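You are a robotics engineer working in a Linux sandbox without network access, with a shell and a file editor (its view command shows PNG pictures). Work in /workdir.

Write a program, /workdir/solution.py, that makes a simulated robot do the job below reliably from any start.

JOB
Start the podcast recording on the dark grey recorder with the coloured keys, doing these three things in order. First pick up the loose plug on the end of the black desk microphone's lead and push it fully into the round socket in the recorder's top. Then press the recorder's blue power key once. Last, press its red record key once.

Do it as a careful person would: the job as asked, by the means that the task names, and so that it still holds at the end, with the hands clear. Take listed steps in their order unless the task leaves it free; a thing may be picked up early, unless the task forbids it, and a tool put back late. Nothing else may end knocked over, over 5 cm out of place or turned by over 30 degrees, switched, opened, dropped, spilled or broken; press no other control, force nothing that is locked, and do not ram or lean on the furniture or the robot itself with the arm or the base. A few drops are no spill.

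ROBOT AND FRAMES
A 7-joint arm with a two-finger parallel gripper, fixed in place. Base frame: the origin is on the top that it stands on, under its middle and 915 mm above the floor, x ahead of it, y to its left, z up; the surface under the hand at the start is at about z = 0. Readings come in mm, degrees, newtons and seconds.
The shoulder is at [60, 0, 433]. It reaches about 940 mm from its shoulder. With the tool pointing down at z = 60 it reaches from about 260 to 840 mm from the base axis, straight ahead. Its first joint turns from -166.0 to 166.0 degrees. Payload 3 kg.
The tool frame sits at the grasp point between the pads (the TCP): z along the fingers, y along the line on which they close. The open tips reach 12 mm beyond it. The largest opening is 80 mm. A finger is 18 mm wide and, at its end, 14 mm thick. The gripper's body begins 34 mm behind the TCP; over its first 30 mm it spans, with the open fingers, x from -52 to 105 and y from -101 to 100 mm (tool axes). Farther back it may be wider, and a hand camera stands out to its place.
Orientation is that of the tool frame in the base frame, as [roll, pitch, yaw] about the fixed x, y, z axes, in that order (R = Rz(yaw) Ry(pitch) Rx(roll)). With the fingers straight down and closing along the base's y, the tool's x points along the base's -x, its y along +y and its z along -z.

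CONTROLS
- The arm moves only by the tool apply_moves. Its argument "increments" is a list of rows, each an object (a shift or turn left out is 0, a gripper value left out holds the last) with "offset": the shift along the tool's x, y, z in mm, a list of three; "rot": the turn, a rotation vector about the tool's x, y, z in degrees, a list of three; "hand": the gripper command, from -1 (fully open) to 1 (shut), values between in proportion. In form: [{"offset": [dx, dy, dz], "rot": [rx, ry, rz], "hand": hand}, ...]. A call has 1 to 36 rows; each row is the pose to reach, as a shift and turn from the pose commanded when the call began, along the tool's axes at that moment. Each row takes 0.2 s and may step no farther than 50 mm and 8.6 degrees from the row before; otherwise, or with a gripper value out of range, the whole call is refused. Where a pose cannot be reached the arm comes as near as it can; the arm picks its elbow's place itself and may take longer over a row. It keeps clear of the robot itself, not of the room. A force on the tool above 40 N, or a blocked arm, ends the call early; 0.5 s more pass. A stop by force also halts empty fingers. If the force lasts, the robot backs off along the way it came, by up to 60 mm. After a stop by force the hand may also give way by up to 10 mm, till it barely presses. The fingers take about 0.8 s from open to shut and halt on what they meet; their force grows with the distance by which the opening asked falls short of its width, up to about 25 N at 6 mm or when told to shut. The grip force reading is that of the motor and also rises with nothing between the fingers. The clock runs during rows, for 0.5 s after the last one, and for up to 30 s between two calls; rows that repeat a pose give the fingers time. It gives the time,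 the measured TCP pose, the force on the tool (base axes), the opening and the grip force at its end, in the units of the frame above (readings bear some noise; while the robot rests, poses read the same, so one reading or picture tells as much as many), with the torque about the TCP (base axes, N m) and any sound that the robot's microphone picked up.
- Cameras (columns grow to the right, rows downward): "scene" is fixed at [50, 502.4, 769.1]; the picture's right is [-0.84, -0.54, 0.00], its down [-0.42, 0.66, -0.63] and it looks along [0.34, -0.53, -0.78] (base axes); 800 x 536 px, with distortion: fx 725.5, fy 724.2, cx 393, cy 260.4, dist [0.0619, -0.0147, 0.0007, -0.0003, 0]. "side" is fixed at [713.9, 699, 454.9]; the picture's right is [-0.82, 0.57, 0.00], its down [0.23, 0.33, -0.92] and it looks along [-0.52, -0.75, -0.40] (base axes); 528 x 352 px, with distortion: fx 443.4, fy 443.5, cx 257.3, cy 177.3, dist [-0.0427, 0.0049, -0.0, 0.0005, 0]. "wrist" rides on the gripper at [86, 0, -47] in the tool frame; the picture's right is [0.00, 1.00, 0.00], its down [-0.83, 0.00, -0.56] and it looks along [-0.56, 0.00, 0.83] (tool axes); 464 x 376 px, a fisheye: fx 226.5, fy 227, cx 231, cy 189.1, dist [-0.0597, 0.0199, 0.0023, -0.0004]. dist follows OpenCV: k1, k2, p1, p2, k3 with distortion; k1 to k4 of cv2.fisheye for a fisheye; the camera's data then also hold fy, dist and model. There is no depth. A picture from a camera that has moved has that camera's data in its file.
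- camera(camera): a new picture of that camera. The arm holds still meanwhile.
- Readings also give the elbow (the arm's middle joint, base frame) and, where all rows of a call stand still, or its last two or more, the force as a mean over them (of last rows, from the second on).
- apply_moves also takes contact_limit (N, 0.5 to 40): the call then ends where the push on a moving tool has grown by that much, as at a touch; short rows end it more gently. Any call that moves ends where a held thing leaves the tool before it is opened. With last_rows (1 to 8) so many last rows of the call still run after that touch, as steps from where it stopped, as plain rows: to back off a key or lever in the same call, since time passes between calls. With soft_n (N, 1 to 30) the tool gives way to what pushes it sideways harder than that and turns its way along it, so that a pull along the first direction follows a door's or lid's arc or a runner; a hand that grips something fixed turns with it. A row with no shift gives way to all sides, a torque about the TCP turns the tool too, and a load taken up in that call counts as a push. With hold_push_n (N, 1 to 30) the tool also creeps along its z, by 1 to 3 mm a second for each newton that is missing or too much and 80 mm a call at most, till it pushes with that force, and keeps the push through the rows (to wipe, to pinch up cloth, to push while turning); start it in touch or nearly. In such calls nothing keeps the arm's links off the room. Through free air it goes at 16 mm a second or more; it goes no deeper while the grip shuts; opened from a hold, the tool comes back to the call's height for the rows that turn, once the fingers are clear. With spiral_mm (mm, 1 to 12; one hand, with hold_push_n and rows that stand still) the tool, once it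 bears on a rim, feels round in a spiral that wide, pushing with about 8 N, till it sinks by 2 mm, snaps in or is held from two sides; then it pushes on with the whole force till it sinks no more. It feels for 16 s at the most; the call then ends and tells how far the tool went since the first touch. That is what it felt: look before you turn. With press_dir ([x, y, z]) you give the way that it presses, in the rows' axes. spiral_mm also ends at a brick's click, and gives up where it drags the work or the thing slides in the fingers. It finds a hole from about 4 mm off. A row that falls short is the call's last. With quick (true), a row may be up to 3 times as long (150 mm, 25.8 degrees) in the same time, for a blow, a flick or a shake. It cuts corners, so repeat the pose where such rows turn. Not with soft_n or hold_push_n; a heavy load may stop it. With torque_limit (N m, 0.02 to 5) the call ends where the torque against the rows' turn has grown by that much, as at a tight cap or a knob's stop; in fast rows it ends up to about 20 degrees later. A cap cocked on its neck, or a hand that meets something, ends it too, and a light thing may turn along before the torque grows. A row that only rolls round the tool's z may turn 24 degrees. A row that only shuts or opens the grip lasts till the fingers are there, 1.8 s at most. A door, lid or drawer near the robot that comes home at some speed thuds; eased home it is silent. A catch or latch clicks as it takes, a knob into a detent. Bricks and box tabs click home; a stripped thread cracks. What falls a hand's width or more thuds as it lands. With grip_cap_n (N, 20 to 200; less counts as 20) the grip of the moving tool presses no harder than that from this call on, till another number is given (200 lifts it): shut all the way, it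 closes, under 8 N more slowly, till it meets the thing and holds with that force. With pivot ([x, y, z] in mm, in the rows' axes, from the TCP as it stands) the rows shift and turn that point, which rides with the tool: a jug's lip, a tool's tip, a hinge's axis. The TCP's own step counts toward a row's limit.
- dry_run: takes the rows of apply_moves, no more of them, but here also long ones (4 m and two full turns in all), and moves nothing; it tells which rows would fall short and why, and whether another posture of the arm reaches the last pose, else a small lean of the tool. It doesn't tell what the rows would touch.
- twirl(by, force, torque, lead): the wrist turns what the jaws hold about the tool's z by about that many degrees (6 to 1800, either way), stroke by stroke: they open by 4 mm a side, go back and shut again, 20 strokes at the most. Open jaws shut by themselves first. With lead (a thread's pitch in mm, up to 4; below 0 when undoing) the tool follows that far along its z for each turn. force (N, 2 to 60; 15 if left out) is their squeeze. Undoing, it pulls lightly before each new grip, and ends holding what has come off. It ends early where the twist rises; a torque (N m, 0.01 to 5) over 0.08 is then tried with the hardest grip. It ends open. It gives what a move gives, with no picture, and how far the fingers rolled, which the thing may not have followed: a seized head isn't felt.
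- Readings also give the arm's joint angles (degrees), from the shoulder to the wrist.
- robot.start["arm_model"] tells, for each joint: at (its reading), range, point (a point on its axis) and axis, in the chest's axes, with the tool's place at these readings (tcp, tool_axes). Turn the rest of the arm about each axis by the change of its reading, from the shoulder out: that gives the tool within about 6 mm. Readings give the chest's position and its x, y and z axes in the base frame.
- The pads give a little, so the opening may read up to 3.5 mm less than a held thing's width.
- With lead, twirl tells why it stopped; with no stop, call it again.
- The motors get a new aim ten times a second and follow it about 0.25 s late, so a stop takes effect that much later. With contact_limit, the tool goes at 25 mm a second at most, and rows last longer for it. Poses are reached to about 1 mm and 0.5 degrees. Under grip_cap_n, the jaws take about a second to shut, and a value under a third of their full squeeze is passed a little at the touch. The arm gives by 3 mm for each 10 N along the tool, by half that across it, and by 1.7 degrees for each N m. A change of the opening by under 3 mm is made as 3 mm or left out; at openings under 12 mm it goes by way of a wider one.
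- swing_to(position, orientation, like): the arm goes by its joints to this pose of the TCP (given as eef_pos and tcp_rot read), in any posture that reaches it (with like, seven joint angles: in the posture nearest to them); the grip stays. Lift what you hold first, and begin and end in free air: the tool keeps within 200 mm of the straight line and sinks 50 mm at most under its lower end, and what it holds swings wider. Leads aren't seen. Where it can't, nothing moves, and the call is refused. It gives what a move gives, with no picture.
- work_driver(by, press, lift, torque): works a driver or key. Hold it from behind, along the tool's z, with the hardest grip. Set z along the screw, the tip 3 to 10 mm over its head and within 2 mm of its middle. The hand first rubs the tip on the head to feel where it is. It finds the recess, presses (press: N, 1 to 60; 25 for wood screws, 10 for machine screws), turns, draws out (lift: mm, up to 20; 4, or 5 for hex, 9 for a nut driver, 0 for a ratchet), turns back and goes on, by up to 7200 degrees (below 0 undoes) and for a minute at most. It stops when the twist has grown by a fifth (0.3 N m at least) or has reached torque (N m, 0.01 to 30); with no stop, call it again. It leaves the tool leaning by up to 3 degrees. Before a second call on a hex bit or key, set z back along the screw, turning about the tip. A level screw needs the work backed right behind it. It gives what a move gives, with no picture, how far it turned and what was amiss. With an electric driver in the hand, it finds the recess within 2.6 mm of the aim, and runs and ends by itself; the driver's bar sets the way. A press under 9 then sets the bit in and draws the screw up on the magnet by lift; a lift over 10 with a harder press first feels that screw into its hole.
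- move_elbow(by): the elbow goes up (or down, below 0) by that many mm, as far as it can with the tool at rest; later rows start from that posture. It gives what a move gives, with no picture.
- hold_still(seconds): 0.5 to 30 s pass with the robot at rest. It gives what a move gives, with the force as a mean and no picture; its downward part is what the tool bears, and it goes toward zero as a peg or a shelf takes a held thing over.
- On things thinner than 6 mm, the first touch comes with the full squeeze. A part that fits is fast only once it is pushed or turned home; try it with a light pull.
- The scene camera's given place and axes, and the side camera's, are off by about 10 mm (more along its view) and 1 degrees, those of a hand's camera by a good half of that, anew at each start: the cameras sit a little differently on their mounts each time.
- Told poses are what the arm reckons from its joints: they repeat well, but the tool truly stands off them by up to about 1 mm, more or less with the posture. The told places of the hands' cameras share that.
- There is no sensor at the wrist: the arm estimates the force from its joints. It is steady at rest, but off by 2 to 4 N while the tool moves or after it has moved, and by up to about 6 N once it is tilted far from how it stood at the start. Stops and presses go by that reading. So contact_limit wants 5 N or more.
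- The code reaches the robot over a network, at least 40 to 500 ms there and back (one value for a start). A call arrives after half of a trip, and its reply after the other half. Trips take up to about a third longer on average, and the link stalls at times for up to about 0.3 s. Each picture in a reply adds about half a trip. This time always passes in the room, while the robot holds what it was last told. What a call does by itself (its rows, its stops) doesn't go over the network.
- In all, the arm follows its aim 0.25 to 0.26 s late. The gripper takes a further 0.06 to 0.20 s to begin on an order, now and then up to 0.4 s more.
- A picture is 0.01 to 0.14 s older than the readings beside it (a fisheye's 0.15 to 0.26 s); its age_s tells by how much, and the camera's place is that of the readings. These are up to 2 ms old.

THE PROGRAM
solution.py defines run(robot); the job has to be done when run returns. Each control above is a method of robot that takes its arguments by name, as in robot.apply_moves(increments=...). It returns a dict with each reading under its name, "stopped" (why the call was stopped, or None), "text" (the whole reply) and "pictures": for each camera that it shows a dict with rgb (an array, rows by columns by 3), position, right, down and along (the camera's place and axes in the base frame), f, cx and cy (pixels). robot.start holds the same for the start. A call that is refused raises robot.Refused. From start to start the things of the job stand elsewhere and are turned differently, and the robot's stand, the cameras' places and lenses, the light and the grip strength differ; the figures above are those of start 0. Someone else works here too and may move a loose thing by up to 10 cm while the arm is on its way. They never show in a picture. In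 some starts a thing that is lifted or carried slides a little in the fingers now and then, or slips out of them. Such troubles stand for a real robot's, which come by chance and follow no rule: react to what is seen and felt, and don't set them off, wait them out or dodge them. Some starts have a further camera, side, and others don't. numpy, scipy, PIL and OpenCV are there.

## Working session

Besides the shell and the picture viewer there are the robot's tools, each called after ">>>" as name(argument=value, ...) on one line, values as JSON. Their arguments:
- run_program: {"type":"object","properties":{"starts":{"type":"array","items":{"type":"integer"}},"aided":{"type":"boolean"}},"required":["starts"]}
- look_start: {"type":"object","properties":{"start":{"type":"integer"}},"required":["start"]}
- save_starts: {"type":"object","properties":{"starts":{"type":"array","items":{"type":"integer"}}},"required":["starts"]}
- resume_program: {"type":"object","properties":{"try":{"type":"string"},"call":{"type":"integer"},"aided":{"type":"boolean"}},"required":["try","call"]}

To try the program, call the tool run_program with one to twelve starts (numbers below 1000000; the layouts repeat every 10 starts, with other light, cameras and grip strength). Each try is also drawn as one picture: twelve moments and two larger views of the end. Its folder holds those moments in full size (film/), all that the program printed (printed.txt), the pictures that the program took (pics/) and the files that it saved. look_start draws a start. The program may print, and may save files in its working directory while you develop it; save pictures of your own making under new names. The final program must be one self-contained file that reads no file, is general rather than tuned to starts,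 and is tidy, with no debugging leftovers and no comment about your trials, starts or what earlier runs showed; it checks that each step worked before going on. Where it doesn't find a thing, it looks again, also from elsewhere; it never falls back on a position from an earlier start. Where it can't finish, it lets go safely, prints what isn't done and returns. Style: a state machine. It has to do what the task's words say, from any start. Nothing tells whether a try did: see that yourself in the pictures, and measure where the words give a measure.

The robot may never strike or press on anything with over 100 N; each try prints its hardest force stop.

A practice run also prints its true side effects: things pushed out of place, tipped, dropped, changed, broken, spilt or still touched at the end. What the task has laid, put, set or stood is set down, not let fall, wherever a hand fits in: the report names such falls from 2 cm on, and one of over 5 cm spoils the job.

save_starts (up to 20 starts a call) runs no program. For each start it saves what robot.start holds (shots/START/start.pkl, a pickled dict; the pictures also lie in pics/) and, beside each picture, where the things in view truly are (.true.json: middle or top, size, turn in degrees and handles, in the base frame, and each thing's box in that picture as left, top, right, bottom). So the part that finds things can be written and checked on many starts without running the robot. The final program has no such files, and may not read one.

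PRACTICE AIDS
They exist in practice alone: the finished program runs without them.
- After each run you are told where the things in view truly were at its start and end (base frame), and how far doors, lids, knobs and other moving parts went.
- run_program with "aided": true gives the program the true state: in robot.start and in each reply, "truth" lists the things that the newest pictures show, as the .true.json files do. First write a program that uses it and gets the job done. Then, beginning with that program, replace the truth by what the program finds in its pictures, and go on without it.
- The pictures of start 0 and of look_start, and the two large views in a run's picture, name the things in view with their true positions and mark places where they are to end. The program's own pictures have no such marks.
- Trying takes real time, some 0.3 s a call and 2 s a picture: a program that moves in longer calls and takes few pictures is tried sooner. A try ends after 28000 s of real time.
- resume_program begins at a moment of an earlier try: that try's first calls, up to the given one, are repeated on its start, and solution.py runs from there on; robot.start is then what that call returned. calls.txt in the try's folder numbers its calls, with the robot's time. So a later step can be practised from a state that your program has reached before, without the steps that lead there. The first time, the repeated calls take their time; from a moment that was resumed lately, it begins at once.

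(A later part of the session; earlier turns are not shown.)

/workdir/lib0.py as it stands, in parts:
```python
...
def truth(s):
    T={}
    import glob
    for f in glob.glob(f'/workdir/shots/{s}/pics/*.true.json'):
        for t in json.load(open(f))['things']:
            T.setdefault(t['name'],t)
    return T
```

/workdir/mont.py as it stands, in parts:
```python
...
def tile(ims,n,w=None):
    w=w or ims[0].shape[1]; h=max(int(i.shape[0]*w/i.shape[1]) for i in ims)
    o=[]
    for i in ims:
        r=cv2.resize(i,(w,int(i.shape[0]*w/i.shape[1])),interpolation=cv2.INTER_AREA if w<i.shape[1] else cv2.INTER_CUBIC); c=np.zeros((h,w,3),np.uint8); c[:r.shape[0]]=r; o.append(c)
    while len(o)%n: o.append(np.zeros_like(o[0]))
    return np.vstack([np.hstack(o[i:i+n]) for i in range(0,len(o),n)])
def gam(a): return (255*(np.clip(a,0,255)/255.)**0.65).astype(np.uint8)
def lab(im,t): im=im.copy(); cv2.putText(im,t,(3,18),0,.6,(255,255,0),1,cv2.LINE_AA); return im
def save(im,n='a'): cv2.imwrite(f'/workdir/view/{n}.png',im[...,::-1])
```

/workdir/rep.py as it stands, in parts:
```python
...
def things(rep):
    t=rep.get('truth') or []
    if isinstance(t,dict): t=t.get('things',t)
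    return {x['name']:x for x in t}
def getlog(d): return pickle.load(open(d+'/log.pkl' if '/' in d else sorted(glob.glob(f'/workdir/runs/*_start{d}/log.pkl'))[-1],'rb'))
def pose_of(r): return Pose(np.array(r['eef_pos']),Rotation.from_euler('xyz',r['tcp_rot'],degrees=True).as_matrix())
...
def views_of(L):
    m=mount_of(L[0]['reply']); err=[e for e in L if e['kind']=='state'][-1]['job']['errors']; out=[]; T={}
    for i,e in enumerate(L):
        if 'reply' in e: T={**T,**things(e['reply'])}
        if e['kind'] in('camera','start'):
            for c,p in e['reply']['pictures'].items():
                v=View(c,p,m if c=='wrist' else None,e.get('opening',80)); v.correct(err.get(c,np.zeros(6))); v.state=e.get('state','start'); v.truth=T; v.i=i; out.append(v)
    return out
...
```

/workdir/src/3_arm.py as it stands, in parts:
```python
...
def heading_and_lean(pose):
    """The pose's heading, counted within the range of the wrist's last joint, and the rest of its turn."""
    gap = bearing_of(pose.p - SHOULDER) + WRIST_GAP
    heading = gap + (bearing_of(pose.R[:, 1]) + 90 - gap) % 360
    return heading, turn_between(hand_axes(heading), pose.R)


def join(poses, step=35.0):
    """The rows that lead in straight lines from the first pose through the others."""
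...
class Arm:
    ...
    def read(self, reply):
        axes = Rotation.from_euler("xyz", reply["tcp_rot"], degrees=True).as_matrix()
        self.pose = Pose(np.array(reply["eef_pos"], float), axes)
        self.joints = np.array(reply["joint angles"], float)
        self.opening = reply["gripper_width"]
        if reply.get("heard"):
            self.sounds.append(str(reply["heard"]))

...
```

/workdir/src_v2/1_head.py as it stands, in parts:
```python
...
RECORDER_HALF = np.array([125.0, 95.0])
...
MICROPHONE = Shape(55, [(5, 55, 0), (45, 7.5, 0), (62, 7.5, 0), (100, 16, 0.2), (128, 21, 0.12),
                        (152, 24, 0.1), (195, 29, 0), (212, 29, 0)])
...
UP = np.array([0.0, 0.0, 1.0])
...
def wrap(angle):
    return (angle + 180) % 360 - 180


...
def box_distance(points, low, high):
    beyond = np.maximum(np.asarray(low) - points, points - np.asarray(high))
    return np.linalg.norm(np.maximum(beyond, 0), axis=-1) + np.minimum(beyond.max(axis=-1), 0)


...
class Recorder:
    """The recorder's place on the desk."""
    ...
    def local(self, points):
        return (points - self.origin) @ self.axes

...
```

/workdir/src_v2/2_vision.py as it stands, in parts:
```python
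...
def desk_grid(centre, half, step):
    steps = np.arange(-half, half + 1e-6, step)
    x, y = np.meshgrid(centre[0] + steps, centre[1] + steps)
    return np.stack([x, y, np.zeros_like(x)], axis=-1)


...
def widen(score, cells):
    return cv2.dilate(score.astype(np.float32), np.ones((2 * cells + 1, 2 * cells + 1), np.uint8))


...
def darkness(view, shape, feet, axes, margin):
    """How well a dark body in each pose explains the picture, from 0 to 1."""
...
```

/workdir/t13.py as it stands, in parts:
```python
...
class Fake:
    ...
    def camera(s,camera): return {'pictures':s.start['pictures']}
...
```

```bash
cd /workdir; python3 sm.py 50 51 53 56
```

```text
50 find_recorder survey find inspect[q0.84 at[  41 -218   25] tilt0/1 err[-0.3  0.   0.8]] grasp[pitch15 head-49] lift[pitch11 foot[-9.4  0.2 33.8] q0.77 err[-1.7  0.2  0.4] tilt1/3] carry[EXC Blocked('let go on purpose at 2 of 19') thud] recover[at[  71 -251   21] tilt58] survey find inspect[q0.62 at[  71 -251   21] tilt58/84 err[ -1.2   0.3 -10.1]] grasp[EXC NoWay('there is no free way')] recover[at[  71 -251   21] tilt58] survey find inspect[q0.92 at[  71 -251   21] tilt58/58 err[-0.2  0.1 -0.3]] grasp[pitch82 head-23] lift[pitch67 foot[-27.8  -0.7  12.5] q0.79 err[3.7 0.  2.2] tilt58/42] carry aim[pitch68 foot[-27.8   0.4  11.8] q0.79 err[3.8 0.3 2.1] tilt82/68] insert[z45 tilt0 snap] release check power[click] record[click] finish
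51 find_recorder survey find inspect[q0.82 at[  74 -277   26] tilt4/5 err[-0.2  0.6  0.3]] grasp[pitch15 head-18] lift[pitch10 foot[-9.4  0.5 34.6] q0.77 err[-3.2  0.6  0.1] tilt4/4] carry[EXC Blocked('let go on purpose at 21 of 21')] recover[at[ -9  17 133] tilt23] survey find inspect inspect inspect inspect find inspect inspect[EXC Blocked('the force on the tool passed its limit at 53 N] recover[at[-51   0  53] tilt90] survey find inspect inspect[EXC Blocked('the force on the tool passed its limit at 40 N] recover[at[-51   0  53] tilt90] survey find inspect give_up
53 find_recorder survey find inspect[q0.80 at[-113 -223   27] tilt13/14 err[-0.7 -0.1  0.8]] grasp[pitch15 head25] lift[pitch12 foot[-7.4 -0.6 33.9] q0.83 err[-0.7 -0.7  0.7] tilt13/11] carry[EXC Blocked('let go on purpose at 10 of 11')] recover[at[ -19 -167  214] tilt42] survey[thud] find inspect[q0.93 at[ -59 -238   20] tilt63/62 err[-0.5 -0.4 -0.6]] grasp[pitch45 head143] lift[pitch51 foot[-25.8  -0.8  21. ] q0.59 err[ -9.7  -0.2 -16.6] tilt31/68] carry aim[pitch52 foot[-27.1   0.1  20.3] q0.33 err[-10.7   0.7 -17.9] tilt14/52] insert[z42 tilt63] rock[z51 tilt85] withdraw aim[pitch63 foot[-35.3  -2.   15.3] q0.70 err[-21.8  -1.9 -18.1] tilt16/63] insert[z44 tilt78] rock[z62 tilt102] withdraw aim[pitch57 foot[-33.   -0.   17.7] q0.00 err[-22.7   0.2 -17.1] tilt27/57] insert[z28 tilt78] rock[z49 tilt110] withdraw set_down survey find inspect[q0.84 at[ -72 -228   25] tilt0/1 err[-1.2  0.2  0.2]] grasp[pitch15 head94] lift[pitch14 foot[-7.4 -0.  33.1] q0.56 err[0.6 0.5 1.2] tilt0/2] carry aim[pitch11 foot[-3.2 -0.  32.1] q0.63 err[ 2.9  0.1 -0.7] tilt9/11] insert[z45 tilt0 snap] release check power[click] record[click] finish
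56 find_recorder survey find inspect[q0.82 at[ -56 -191   25] tilt0/1 err[ 0.9  0.9 -0.1]] grasp[pitch15 head122] lift[pitch14 foot[-10.2   0.5  32.3] q0.90 err[-3.1 -0.4  0.7] tilt4/1] carry[EXC Blocked('let go on purpose at 11 of 17')] recover[at[-89 108  24] tilt45] survey find inspect[EXC Blocked('stopped in row 4: the force on the tool passed] recover[at[-93 107  23] tilt50] survey find inspect[pop snap pop] inspect[snap] inspect[q0.70 at[-102  111    9] tilt90/91 err[0.3 0.2 0.2]] grasp[EXC NoWay('there is no free way')] recover[at[-102  111    9] tilt90] survey find inspect inspect[q0.71 at[-103  111    9] tilt90/89 err[0.3 0.3 1.1]] grasp[EXC NoWay('there is no free way')] recover[at[-103  111    9] tilt90] survey find inspect[pop] inspect inspect[q0.75 at[-103  111   10] tilt90/89 err[ 0.9  0.5 -0. ]] grasp[EXC NoWay('there is no free way')] recover[at[-103  111   10] tilt90] survey find give_up
```

```bash
cd /workdir; cat >> rep.py <<'EOF'
    elif sys.argv[1]=='ev':
        L=getlog(sys.argv[2]); T={}; rec=None
        for i,e in enumerate(L):
            if e['kind']=='state':
                j=e['job']; rec=Recorder(*j['rec'][1:]) if j['rec'] else None
                if int(sys.argv[3])<=i<=int(sys.argv[4]): print(i,'==',e['name'],'->',e['next'][:30] if e['next'] else None,'mic',rec.local(j['mic'])[:2] if j['mic'] is not None else None,'cands',[(rec.local(c[0]+25*c[1]).round().astype(int).tolist(),round(c[1][2],1),round(c[2],2)) for c in j['candidates']])
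                continue
            r=e['reply']; T={**T,**things(r)}
            if int(sys.argv[3])<=i<=int(sys.argv[4]) and e['kind'] in('apply_moves','swing_to'):
                P=pose_of(r); h,l=heading_and_lean(P)
                print(i,e['kind'][:5],e['state'][:5],rec.local(P.p).round().astype(int),'h%.0f'%wrap(h-rec.yaw),l.round().astype(int),'q',np.round(r['joint angles']).astype(int),'F',r['force'],r.get('heard') or '',(r['stopped'] or '')[:40],'mic',rec.local(np.array(T['desk microphone']['centre']))[:2].round() if 'desk microphone' in T else '')
EOF
python3 rep.py ev 56 44 125
```

```text
44 apply carry [ -37 -177  285] h122 [-4 11  0] q [ 72 -29 -40 167 -47  42 -95] F [0.7, 0.0, -4.3]   mic [212. -50.]
45 swing carry [  -9 -157  285] h122 [-3 -3  0] q [  30  -26   -1  168   -1   42 -136] F [1.2, -0.4, -0.9]   mic [212. -50.]
46 apply carry [  -9 -156  232] h122 [-3 -3  0] q [  31  -14   -2  170   -1   28 -137] F [0.9, -1.9, -0.4]   mic [212. -50.]
47 apply carry [-32  57 186] h81 [0 0 0] q [  15   11  -12  150    7   19 -130] F [-0.4, 0.4, -2.3]   mic [212. -50.]
48 apply carry [-32  57 186] h81 [0 0 0] q [  15   11  -12  150    7   19 -129] F [-0.5, 0.2, -2.2]   mic [212. -50.]
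49 apply carry [-32  57 186] h81 [0 0 0] q [  15   11  -12  150    7   19 -129] F [-0.6, 0.1, -2.2]   mic [212. -50.]
50 == carry -> exc Blocked('let go on purpose mic [164.  -28.3] cands [([-58, -191, 25], np.float64(1.0), np.float64(0.82))]
51 apply recov [-32  57 186] h81 [0 0 0] q [  15   11  -12  150    7   19 -129] F [-0.6, 0.1, -2.3]   mic [212. -50.]
52 == recover -> survey mic [164.  -28.3] cands [([-58, -191, 25], np.float64(1.0), np.float64(0.82))]
53 apply surve [-32  57 186] h81 [0 0 0] q [  15   11  -12  150    7   19 -129] F [-0.6, 0.1, -2.4]   mic [212. -50.]
54 swing surve [  60 -130  285] h-70 [ 1 21  0] q [ 10 -28   3 169  15  59  28] F [1.5, -0.4, 0.0]   mic [212. -50.]
58 swing surve [-38 -57 168] h-120 [0 0 0] q [ 15   8   0 160  -1  12  92] F [1.0, -1.8, 0.1]   mic [212. -50.]
60 swing surve [  4  31 166] h35 [ 0 15  0] q [ 13  11 -10 153 -34  23 -45] F [-0.2, -0.5, -1.5]   mic [212. -50.]
62 swing surve [ 46 -78 168] h40 [-8  3  0] q [  9   0   2 169   0  20 -73] F [3.2, -1.7, -1.5]   mic [212. -50.]
66 == survey -> find_plug mic [209.4 -50.6] cands [([-57, -192, 25], np.float64(1.0), np.float64(0.82))]
67 == find_plug -> inspect_plug mic [209.4 -50.6] cands [([268, -35, 9], np.float64(0.0), np.float64(1.16)), ([28, 57, 52], np.float64(0.0), np.float64(0.64)), ([20, 134, 9], np.float64(0.0), np.float64(0.56))]
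68 apply inspe [ 46 -78 285] h40 [-9  3  0] q [ 12 -27   0 168   0  48 -73] F [1.4, -2.1, -3.1]   mic [212. -50.]
69 swing inspe [276  -6 284] h-104 [ 0 30  0] q [-46 -23   0 165   7  68   9] F [2.2, -1.5, -1.0]   mic [212. -50.]
70 apply inspe [276  -6 205] h-104 [ 0 30  0] q [-45  -7  -1 166   8  51   6] F [1.3, -0.3, 0.0]   mic [212. -50.]
72 apply inspe [276  -6 226] h-104 [ 0 30  0] q [-45 -12  -1 166   8  55   7] F [-0.1, -1.6, -0.6]   mic [212. -50.]
73 swing inspe [255  46 225] h100 [  1 -11   0] q [ -35  -14   -4  170   -2   35 -182] F [0.3, -1.7, -0.9]   mic [215. -51.]
74 apply inspe [255  45 157] h100 [  0 -10   0] q [ -33    3   -5  169    0   18 -183] F [-0.9, -0.4, -0.3]   mic [215. -51.]
76 apply inspe [255  44 285] h100 [  0 -10   0] q [ -36  -27   -3  168   -2   49 -182] F [0.0, 0.2, -1.6]   mic [215. -51.]
77 swing inspe [168 -33 285] h-123 [22 10  2] q [-15 -27   1 167   0  64  65] F [1.1, -0.6, -1.2]   mic [215. -51.]
78 apply inspe [166 -33 232] h-123 [23 10  2] q [-15 -16   1 168   0  52  66] F [-0.4, 0.9, 3.8]  stopped in row 4: the force on the tool  mic [215. -51.]
79 == inspect_plug -> exc Blocked('stopped in row 4: mic [209.4 -50.6] cands [([28, 57, 52], np.float64(0.0), np.float64(0.64)), ([20, 134, 9], np.float64(0.0), np.float64(0.56))]
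80 apply recov [166 -33 233] h-123 [22 10  2] q [-15 -16   1 168   0  52  66] F [0.8, 1.1, 2.4]   mic [215. -51.]
81 == recover -> survey mic [209.4 -50.6] cands [([28, 57, 52], np.float64(0.0), np.float64(0.64)), ([20, 134, 9], np.float64(0.0), np.float64(0.56))]
82 swing surve [  24 -124  284] h-110 [ 6 20  1] q [ 13 -26   0 168  24  50  62] F [-1.0, -1.0, -1.5]   mic [215. -51.]
86 swing surve [-48 -48 168] h-140 [0 0 0] q [ 16   9   0 158   0  13 111] F [0.2, 0.5, 0.4]   mic [215. -51.]
88 swing surve [  1  36 167] h-5 [ 0 15  0] q [  8  13  -4 148 -15  32 -23] F [1.3, -0.3, -1.2]   mic [215. -51.]
90 swing surve [ 49 -94 171] h-1 [-6  9  0] q [ 10  -1   4 170   0  22 -31] F [0.2, -2.1, -0.8]   mic [215. -51.]
94 == survey -> find_plug mic [209.  -52.1] cands [([29, 57, 52], np.float64(0.0), np.float64(0.64)), ([22, 135, 10], np.float64(0.0), np.float64(0.56))]
95 == find_plug -> inspect_plug mic [209.  -52.1] cands [([268, -44, 25], np.float64(1.0), np.float64(0.83)), ([19, 55, 52], np.float64(0.0), np.float64(0.74)), ([-19, -414, 10], np.float64(0.0), np.float64(0.73))]
96 apply inspe [ 49 -94 285] h-1 [-6 10  0] q [ 14 -28   0 169   0  50 -31] F [-0.1, -0.9, -1.7]   mic [216. -52.]
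97 swing inspe [277 -15 285] h-105 [ 0 30  0] q [-47 -25   0 166   7  68   8] F [1.1, 0.0, 0.0]   mic [216. -52.]
98 apply inspe [276 -16 220] h-105 [ 0 30  0] q [-46 -12   0 168   8  54   7] F [1.0, -2.3, 2.4]   mic [216. -52.]
100 swing inspe [263  40 225] h93 [  0 -12   0] q [ -35  -14   -5  170   -2   37 -176] F [-0.9, -1.6, 0.6] pop  mic [216. -52.]
101 apply inspe [263  40 171] h93 [  0 -11   0] q [ -34   -1   -6  170    0   23 -177] F [-1.6, -0.7, 0.2] snap  mic [216. -52.]
103 apply inspe [263  39 225] h93 [ -1 -12   0] q [ -37  -15   -3  170   -2   37 -176] F [0.8, 0.0, -1.4]   mic [216. -52.]
104 swing inspe [158 -41 235] h-131 [22  6  1] q [-13 -18   2 170   0  51  75] F [1.5, -3.9, -1.1] pop  mic [208. -82.]
106 == inspect_plug -> inspect_plug mic [209.  -52.1] cands [([19, 55, 52], np.float64(0.0), np.float64(0.74)), ([-19, -414, 10], np.float64(0.0), np.float64(0.73))]
107 swing inspe [-11  71 188] h-27 [ 0 30  0] q [  4  20  -2 129  -8  60 -10] F [-0.9, -1.7, -0.6] snap  mic [217. -64.]
109 swing inspe [ 23  34 163] h-79 [0 0 0] q [  2  10  -2 159   0  11  33] F [-0.1, 0.9, -2.1]   mic [217. -64.]
111 swing inspe [ 40  60 162] h11 [0 0 0] q [ -8  11   2 157  -2  12 -59] F [0.5, -0.7, -1.0]   mic [217. -64.]
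113 == inspect_plug -> inspect_plug mic [209.  -52.1] cands [([-105, 113, 7], np.float64(-0.2), np.float64(0.61)), ([-19, -414, 10], np.float64(0.0), np.float64(0.73))]
114 apply inspe [ 40  59 171] h10 [0 0 0] q [ -8   9   3 158  -2  13 -59] F [-0.6, -1.4, -1.3]   mic [217. -64.]
115 swing inspe [-128   88  170] h48 [ 0 30  0] q [ 28  28 -15 125 -36  41 -49] F [-1.1, -0.1, -2.0]   mic [217. -64.]
116 apply inspe [-128   88  142] h48 [ 0 30  0] q [ 28  32 -15 124 -37  37 -46] F [-0.6, 0.0, -0.3]   mic [217. -64.]
118 apply inspe [-128   88  170] h48 [ 0 30  0] q [ 28  28 -15 125 -37  40 -48] F [-1.2, 0.0, -2.8]   mic [217. -64.]
119 swing inspe [-100   93  170] h-78 [0 0 0] q [  6  22  -1 135   1  23  37] F [0.1, -1.5, -1.1]   mic [217. -64.]
120 apply inspe [-99  93 116] h-78 [0 0 0] q [  6  30  -1 133   1  17  36] F [1.3, 0.2, -0.3]   mic [217. -64.]
122 apply inspe [-99  93 170] h-78 [0 0 0] q [  6  22  -1 135   1  23  37] F [-0.1, -0.6, -0.4]   mic [217. -64.]
123 swing inspe [-87 102 170] h-33 [0 0 0] q [  2  21   1 136  -1  23  -9] F [2.0, -0.8, 0.2]   mic [217. -64.]
124 apply inspe [-86 103 116] h-33 [0 0 0] q [  2  30   0 134  -1  17  -9] F [2.1, -1.1, -0.9]   mic [217. -64.]
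```

View /workdir/runs/011_start56/film.png

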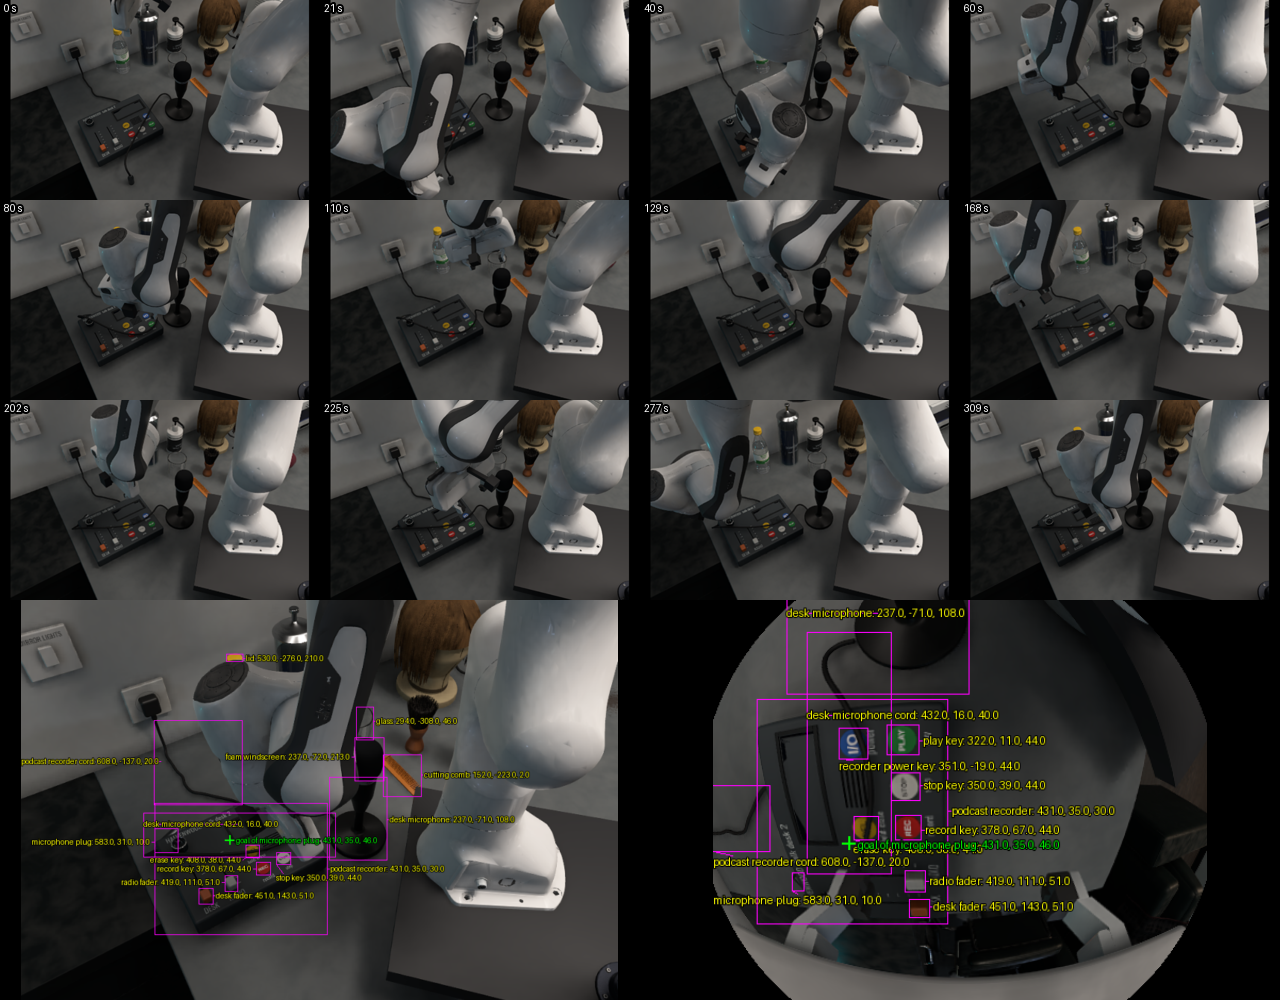

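```bash
cd /workdir; sed -i 's/round(c\[1\]\[2\],1),round(c\[2\],2)/round(float(c[1][2]),1),round(float(c[2]),2)/' rep.py; python3 rep.py ev 56 15 45; cat > t20.py <<'EOF'
exec(open("rep.py").read().split("if __name__")[0])
for d in sorted(glob.glob('runs/009*')+glob.glob('runs/01*')):
    L=getlog(d); T={}; out=[]
    for e in L:
        if 'reply' in e: T={**T,**things(e['reply'])}; continue
        if e['job']['mic'] is not None and 'desk microphone' in T:
            err=np.linalg.norm((e['job']['mic']-T['desk microphone']['centre'])[:2])
            if not out or abs(err-out[-1][1])>3: out.append((e['name'],round(err)))
    print(d,out)
EOF
python3 t20.py
```

```text
15 == survey -> find_plug mic [231.9 -28.3] cands []
16 == find_plug -> inspect_plug mic [231.9 -28.3] cands [([-59, -189, 25], 1.0, 4.44), ([19, 55, 52], 0.0, 0.69), ([125, -24, 10], 0.0, 0.55)]
17 swing inspe [ -94 -184  170] h-8 [ 0 30  0] q [ 36  18   1 137   0  55   0] F [-0.2, -2.4, -1.3]   mic [236. -30.]
18 apply inspe [ -94 -184  160] h-8 [ 0 30  0] q [ 36  20   1 137   0  53   0] F [-1.5, 0.2, 0.0]   mic [236. -30.]
20 apply inspe [ -94 -184  170] h-8 [ 0 30  0] q [ 36  18   1 137   0  54   0] F [0.4, -0.8, -0.5]   mic [236. -30.]
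21 swing inspe [ -40 -197  170] h-21 [0 0 0] q [ 38   3   0 168   0   9  14] F [1.3, 0.3, -3.0]   mic [236. -30.]
22 apply inspe [ -39 -196  134] h-21 [0 0 0] q [ 38  13   0 166   0   2  14] F [0.3, -0.8, -0.9]   mic [236. -30.]
24 apply inspe [ -39 -197  170] h-21 [0 0 0] q [ 37   3   0 168   0   9  14] F [0.0, -1.3, -1.5]   mic [236. -30.]
25 swing inspe [ -52 -169  169] h69 [0 0 0] q [ 30   5   3 165  -3  10 -78] F [0.1, 0.0, -0.8]   mic [236. -30.]
26 apply inspe [ -53 -170  136] h69 [0 0 0] q [ 33  13   1 163  -3   4 -78] F [0.6, -0.7, -2.1]   mic [236. -30.]
30 == inspect_plug -> grasp mic [164.  -28.3] cands [([19, 55, 52], 0.0, 0.69), ([125, -24, 10], 0.0, 0.55)]
31 apply grasp [ -53 -170  169] h69 [0 0 0] q [ 31   5   2 164  -2  10 -79] F [0.7, -0.4, -2.1]   mic [236. -30.]
32 swing grasp [ -56 -192  170] h122 [ 1 16  0] q [ 59   8 -29 160 -80   6 -58] F [0.6, -0.1, -2.3]   mic [236. -30.]
33 apply grasp [ -56 -192  123] h122 [ 0 16  0] q [  60   22  -28  150 -108    2  -25] F [0.1, 1.3, -0.9]   mic [236. -30.]
35 apply grasp [ -56 -192  123] h122 [ 0 16  0] q [  60   22  -28  150 -108    2  -25] F [0.1, 1.2, -0.9]   mic [236. -30.]
36 apply grasp [ -57 -191   48] h122 [ 1 16  0] q [  42   35   -8  140 -130    9   -1] F [0.8, -1.6, -1.8]   mic [236. -30.]
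37 apply grasp [ -57 -191   48] h122 [ 1 16  0] q [  42   35   -8  140 -130    9   -1] F [0.9, -1.5, -1.6]   mic [236. -30.]
38 apply grasp [ -57 -191   33] h122 [ 0 15  0] q [  40   38   -6  138 -131   10    0] F [-0.5, -0.1, 1.2]   mic [236. -30.]
39 apply grasp [ -57 -191   33] h122 [ 0 15  0] q [  40   38   -6  138 -131   10    0] F [-0.6, 0.1, 1.0]   mic [236. -30.]
40 == grasp -> lift mic [164.  -28.3] cands [([-58, -191, 25], 1.0, 0.82)]
41 apply lift [ -38 -177   83] h122 [ 0 15  0] q [  44   28  -13  146 -131    6   -4] F [0.1, -0.6, -1.7]   mic [236. -30.]
43 == lift -> carry mic [164.  -28.3] cands [([-58, -191, 25], 1.0, 0.82)]
44 apply carry [ -37 -177  285] h122 [-4 11  0] q [ 72 -29 -40 167 -47  42 -95] F [0.7, 0.0, -4.3]   mic [212. -50.]
45 swing carry [  -9 -157  285] h122 [-3 -3  0] q [  30  -26   -1  168   -1   42 -136] F [1.2, -0.4, -0.9]   mic [212. -50.]
runs/009_start31 [('survey', 4)]
runs/009_start32 [('survey', 3)]
runs/009_start33 [('survey', 7), ('inspect_plug', 47), ('check', 12)]
runs/009_start34 [('survey', 3)]
runs/009_start35 [('survey', 4)]
runs/009_start37 [('survey', 15), ('survey', 9)]
runs/010_start40 [('survey', 5)]
runs/010_start42 [('survey', 5)]
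runs/010_start44 [('survey', 3)]
runs/010_start45 [('survey', 4)]
runs/010_start46 [('survey', 3)]
runs/010_start47 [('survey', 5)]
runs/010_start48 [('survey', 4)]
runs/010_start49 [('survey', 4)]
runs/011_start50 [('survey', 4)]
runs/011_start51 [('survey', 4)]
runs/011_start53 [('survey', 4)]
runs/011_start56 [('survey', 4), ('inspect_plug', 72), ('carry', 53), ('survey', 3), ('survey', 7), ('inspect_plug', 30), ('inspect_plug', 14), ('survey', 7), ('inspect_plug', 13), ('inspect_plug', 6)]
```

```bash
cd /workdir; python3 rep.py ev 51 44 135 | cut -c1-230 | grep -E "==|force|limit|surve"; python3 - <<'EOF'
import sys
exec(open("rep.py").read().split("if __name__")[0])
L=getlog('51'); V=[v for v in views_of(L) if v.i>44]
print([(v.i,v.camera[:2],v.state[:4]) for v in V])
V=[v for v in V if v.camera=='wrist'][:20]
save(tile([lab(gam(v.lens['rgb']),f'{v.i} {v.state}') for v in V],5,380),'a')
EOF
```

```text
49 == carry -> exc Blocked('let go on purpose mic [231.9 -28.2] cands [([74, -277, 26], 1.0, 0.82)]
51 == recover -> survey mic [231.9 -28.2] cands [([74, -277, 26], 1.0, 0.82)]
52 apply surve [ 10  33 170] h-9 [0 0 0] q [ 28  18 -16 143  15  20 -38] F [1.7, 0.6, -1.3]   mic [236. -30.]
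53 swing surve [  70 -136  285] h-70 [ 0 20  0] q [ 20 -15   2 157  19  53  33] F [0.8, 0.3, -1.5]   mic [236. -30.]
57 swing surve [-39 -54 168] h-122 [0 0 0] q [ 22  17   0 143   0  19  99] F [0.8, -0.6, 0.8]   mic [236. -30.]
59 swing surve [  7  32 167] h33 [ 0 15  0] q [ 20  19  -8 138 -22  31 -45] F [0.3, 1.0, -1.2]   mic [236. -30.]
61 swing surve [ 64 -86 168] h43 [0 0 0] q [ 19   7   1 163  -1  10 -67] F [1.1, -0.1, -0.2]   mic [236. -30.]
65 == survey -> find_plug mic [237.6 -33.9] cands [([73, -277, 26], 1.0, 0.82)]
66 == find_plug -> inspect_plug mic [237.6 -33.9] cands [([291, -42, 25], 1.0, 0.89), ([28, 57, 52], 0.0, 0.63), ([329, -50, 10], 0.0, 0.63)]
76 == inspect_plug -> inspect_plug mic [237.6 -33.9] cands [([28, 57, 52], 0.0, 0.63), ([329, -50, 10], 0.0, 0.63)]
84 == inspect_plug -> inspect_plug mic [237.6 -33.9] cands [([329, -50, 10], 0.0, 0.63)]
93 == inspect_plug -> inspect_plug mic [237.6 -33.9] cands []
94 == inspect_plug -> find_plug mic [237.6 -33.9] cands []
103 == find_plug -> inspect_plug mic [237.6 -33.9] cands [([289, -45, 25], 1.0, 0.91), ([706, 68, 10], 0.0, 0.76), ([-62, -1, 52], 0.0, 0.71)]
112 == inspect_plug -> inspect_plug mic [237.6 -33.9] cands [([706, 68, 10], 0.0, 0.76), ([-62, -1, 52], 0.0, 0.71)]
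114 swing inspe [481 129 288] h-54 [21 10  2] q [-56 -16   2 162 -42  34  -9] F [1.6, 1.0, -0.8]  the force on the tool passed its limit a mic [236. -30.]
115 == inspect_plug -> exc Blocked('the force on the  mic [237.6 -33.9] cands [([-62, -1, 52], 0.0, 0.71)]
117 == recover -> survey mic [237.6 -33.9] cands [([-62, -1, 52], 0.0, 0.71)]
118 swing surve [  51 -136  285] h-110 [ 0 20  0] q [ 23 -17   0 162  32  41  62] F [1.2, 0.5, -0.7]   mic [236. -30.]
122 swing surve [-47 -47 168] h-142 [0 0 0] q [ 25  18  -3 141   3  21 117] F [0.4, -0.1, -0.2]   mic [236. -30.]
124 swing surve [  5  33 168] h-5 [ 0 15  0] q [ 13  21  -2 133 -10  39 -19] F [1.5, 1.0, -1.8]   mic [236. -30.]
126 swing surve [  71 -110  168] h0 [0 0 0] q [ 20   5   3 166  -1   9 -21] F [1.0, -1.4, -1.4]   mic [236. -30.]
130 == survey -> find_plug mic [237.6 -33.7] cands [([-62, -1, 52], 0.0, 0.71)]
131 == find_plug -> inspect_plug mic [237.6 -33.7] cands [([319, -49, 10], 0.0, 0.66), ([-62, -1, 52], 0.0, 0.66), ([352, -55, 10], 0.0, 0.62)]
[(54, 'wr', 'surv'), (55, 'sc', 'surv'), (56, 'si', 'surv'), (58, 'wr', 'surv'), (60, 'wr', 'surv'), (62, 'wr', 'surv'), (63, 'sc', 'surv'), (64, 'si', 'surv'), (69, 'wr', 'insp'), (71, 'wr', 'insp'), (75, 'wr', 'insp'), (78, 'wr', 'insp'), (80, 'wr', 'insp'), (83, 'wr', 'insp'), (86, 'wr', 'insp'), (89, 'wr', 'insp'), (92, 'wr', 'insp'), (96, 'wr', 'find'), (97, 'sc', 'find'), (98, 'si', 'find'), (100, 'wr', 'find'), (101, 'sc', 'find'), (102, 'si', 'find'), (105, 'wr', 'insp'), (107, 'wr', 'insp'), (111, 'wr', 'insp'), (119, 'wr', 'surv'), (120, 'sc', 'surv'), (121, 'si', 'surv'), (123, 'wr', 'surv'), (125, 'wr', 'surv'), (127, 'wr', 'surv'), (128, 'sc', 'surv'), (129, 'si', 'surv'), (134, 'wr', 'insp'), (137, 'wr', 'insp'), (140, 'wr', 'insp'), (147, 'wr', 'surv'),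 (148, 'sc', 'surv'), (149, 'si', 'surv'), (151, 'wr', 'surv'), (153, 'wr', 'surv'), (155, 'wr', 'surv'), (156, 'sc', 'surv'), (157, 'si', 'surv'), (162, 'wr', 'insp'), (165, 'wr', 'insp'), (168, 'wr', 'insp')]
```

View /workdir/view/a.png

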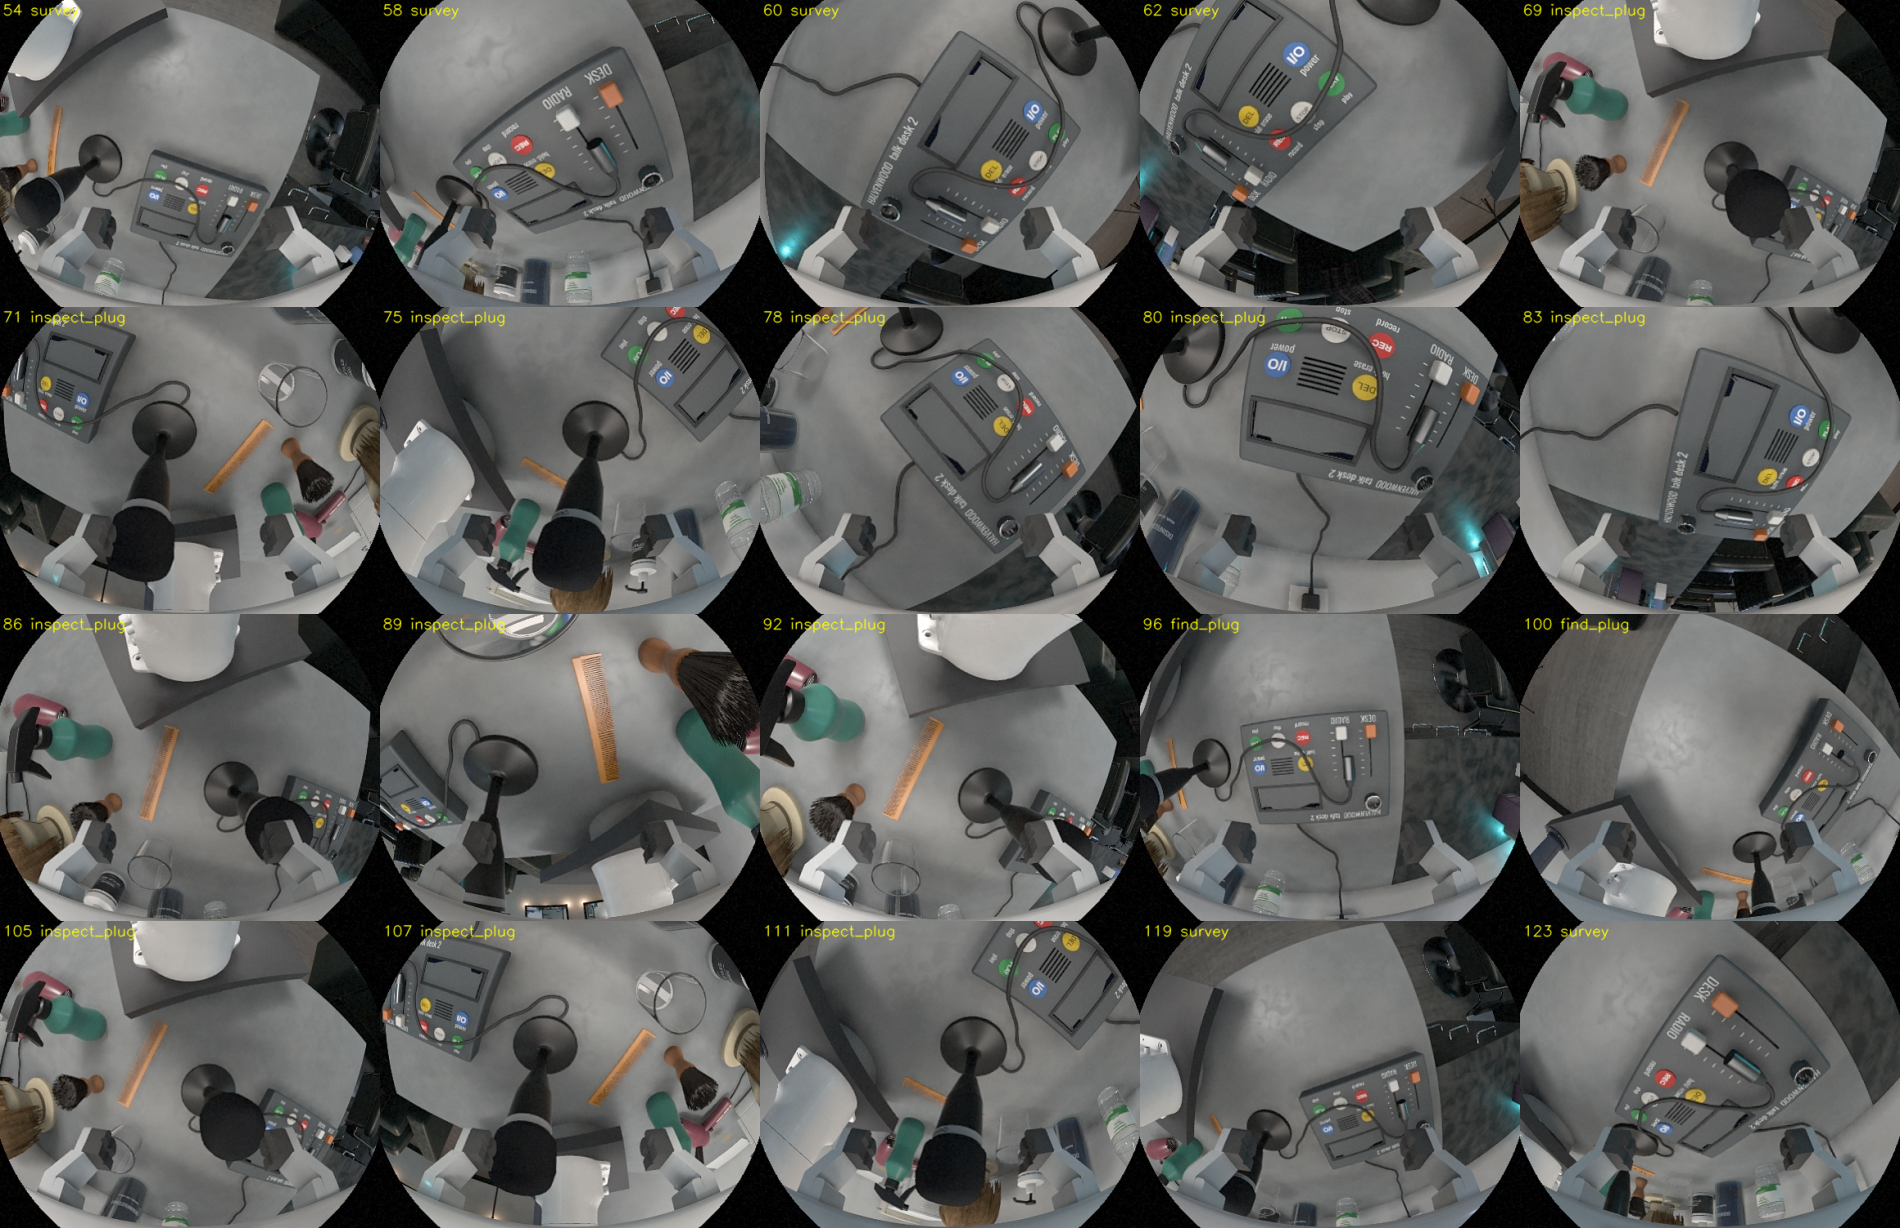

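```bash
cd /workdir; python3 - <<'EOF'
import sys
exec(open("rep.py").read().split("if __name__")[0])
ims=[]
for s in ('50','53','46'):
    L=getlog(s); V=[v for v in views_of(L) if v.i>50 and v.state in('grasp','lift','aim','insert') and v.camera=='wrist'][:5]
    ims+=[lab(gam(v.lens['rgb'][110:376,90:374]),f'{s} {v.i} {v.state}') for v in V]+[np.zeros((266,284,3),np.uint8)]*(5-len(V))
save(tile(ims,5,380),'a')
EOF
```

```text
(no output)
```

View /workdir/view/a.png

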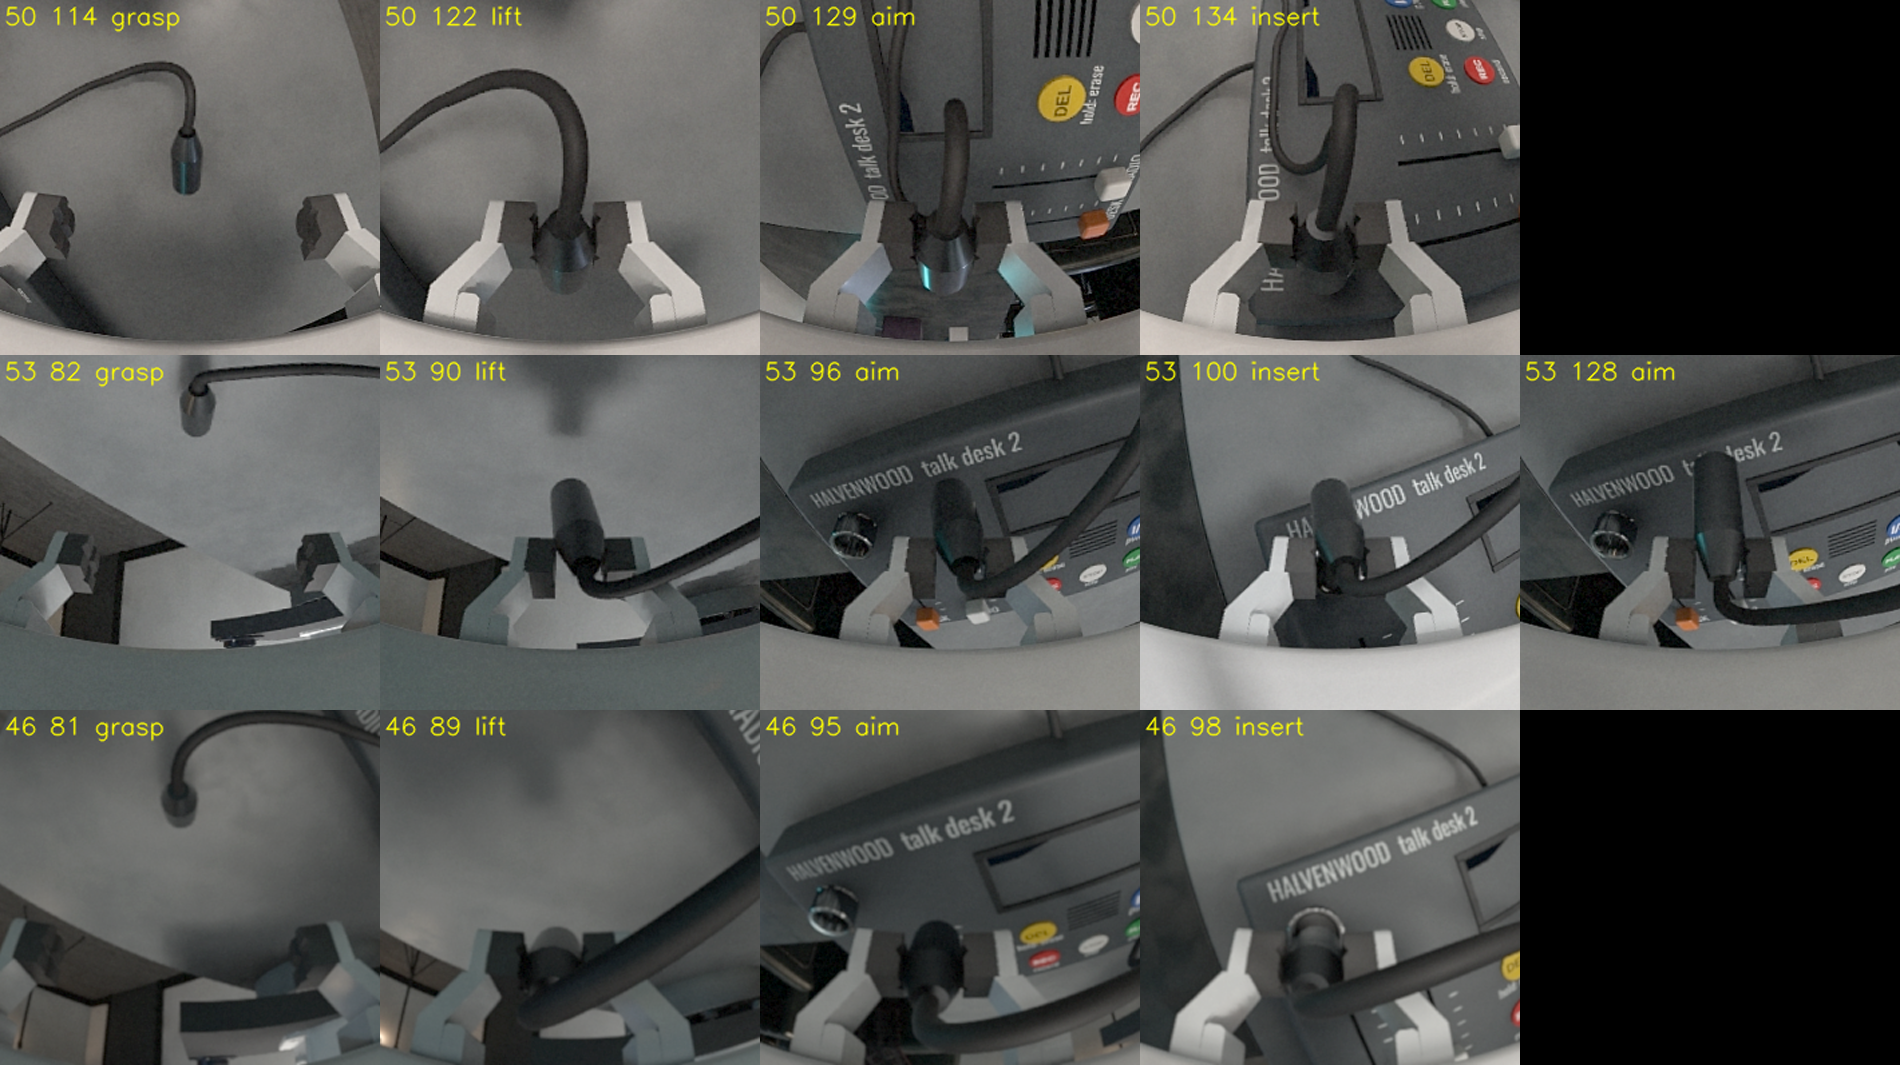

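```bash
cd /workdir; cat > t21.py <<'EOF'
exec(open("rep.py").read().split("if __name__")[0])
for d in sorted(glob.glob('runs/009*')+glob.glob('runs/010*')+['runs/011_start56','runs/011_start53']):
    L=getlog(d); V=views_of(L); prev=0; out=[]
    for i,e in enumerate(L):
        if e['kind']!='state': continue
        vs=[v for v in V if prev<v.i<i]; prev=i
        if e['name'] in('inspect_plug','check','survey') and len(vs)>=3 and len(out)<4:
            rec=Recorder(*e['job']['rec'][1:]); m=np.array(vs[-1].truth['desk microphone']['centre'])*[1,1,0]
            grid=desk_grid(m,128,8); free = box_distance(rec.local(grid)[..., :2], -RECORDER_HALF, RECORDER_HALF) > 35
            sc=np.array([darkness(v,MICROPHONE,grid,UP,6)*free for v in vs]); tot=sum(widen(s,1)+0.3*s for s in sc)
            near=np.linalg.norm(grid-m,axis=-1)<25
            out.append('%s %.1f/%.1f'%(e['name'][:4],tot[near].max(),tot[~(np.linalg.norm(grid-m,axis=-1)<40)].max())+str(np.round([s[near].max() for s in sc],1)))
    print(d[-2:],' '.join(out))
EOF
python3 t21.py
```

```text
31 surv 3.3/1.6[0.4 1.  0.3 0.3 0.2 0.3] insp 1.3/1.2[0.3 0.  0.  0.4 0.3] chec 2.0/0.9[0.2 1.  0.3]
32 surv 4.0/1.7[0.7 1.  0.7 0.3 0.2 0.3] insp 2.4/1.5[0.7 0.2 0.2 0.4 0.6] chec 2.1/1.2[0.2 1.  0.4]
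33 surv 3.7/2.1[1.  0.3 0.9 0.3 0.2 0.3] insp 1.4/1.1[0.7 0.2 0.2] insp 1.1/0.8[0.5 0.2 0.2] insp 0.9/0.9[0.5 0.2 0. ]
34 surv 4.2/1.8[0.7 1.  0.8 0.3 0.2 0.3] insp 2.4/1.4[0.7 0.2 0.2 0.2 0.8] chec 2.4/1.1[0.2 1.  0.8]
35 surv 4.8/1.8[0.6 1.  0.9 0.7 0.3 0.3] insp 1.8/0.9[0.3 0.  0.  0.2 0.9] chec 2.5/1.2[0.2 1.  0.8]
37 surv 2.8/2.0[0.6 0.4 0.8 0.3 0.2 0.3] insp 2.5/1.4[0.7 0.2 0.2 0.6 0.8] surv 4.3/2.0[1.  0.4 0.8 0.9 0.5 0.2] insp 2.5/1.4[0.7 0.2 0.2 0.5 0.7]
40 surv 6.0/2.3[0.3 0.9 0.9 0.3 0.2 0.3 0.7 0.9] insp 2.6/1.3[0.7 0.2 0.1 0.2 0.9] chec 2.3/1.5[0.2 1.  0.5]
42 surv 6.2/2.7[0.6 1.  0.9 0.3 0.2 0.3 1.  0.6] insp 3.2/1.5[0.7 0.2 0.2 0.5 0.9] chec 2.5/1.0[0.2 1.  0.8]
44 surv 6.3/3.0[0.7 1.  0.8 0.3 0.2 0.3 1.  0.7] insp 2.3/1.5[0.5 0.1 0.1 0.4 0.7] chec 2.5/1.1[0.2 1.  0.8]
45 surv 7.0/2.4[0.6 1.  1.  0.4 0.2 0.3 0.9 1. ] insp 2.1/0.9[0.3 0.  0.  0.3 1. ] chec 2.2/1.2[0.2 1.  0.5]
46 surv 4.6/2.6[0.8 0.7 0.5 0.3 0.3 0.2 0.2 0.5] insp 2.2/1.1[0.2 0.  0.  1.  0.5] surv 5.6/2.6[1.  0.8 0.5 0.7 0.5 0.2 0.2 0.5] insp 2.0/0.8[0.2 0.  0.  0.9 0.5]
47 surv 6.3/2.4[0.7 1.  0.9 0.3 0.2 0.3 1.  0.5] insp 3.7/1.3[0.7 0.2 0.2 1.  0.9] chec 2.5/0.9[0.2 1.  0.8]
48 surv 3.8/2.6[0.4 0.3 0.7 0.6 0.2 0.3 0.3 0.5] insp 1.2/1.1[0.  0.  0.  0.3 0.7] surv 4.5/2.8[0.5 0.7 0.6 0.5 0.5 0.2 0.2 0.4] insp 1.3/1.3[0.2 0.  0.  0.3 0.7]
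49 surv 5.8/2.2[0.4 1.  0.9 0.3 0.2 0.3 1.  0.5] insp 2.7/1.2[0.5 0.1 0.  1.  0.4] chec 2.1/0.9[0.2 1.  0.4]
53 surv 5.2/2.0[0.7 0.3 1.  0.3 0.2 0.3 0.2 1. ] insp 2.5/1.0[0.1 0.  0.  0.8 1. ] surv 6.1/2.2[1.  0.3 1.  0.6 0.6 0.2 0.2 1. ] insp 2.8/0.9[0.2 0.  0.  1.  1. ]
56 surv 5.8/2.7[0.7 1.  0.6 0.3 0.2 0.2 0.9 0.6] insp 0.5/1.3[0.2 0.  0.  0.2 0.2] surv 7.5/3.3[1.  0.9 0.7 0.7 0.6 0.3 1.  0.7] surv 6.4/2.9[0.7 1.  0.8 0.3 0.2 0.4 1.  0.6]
```

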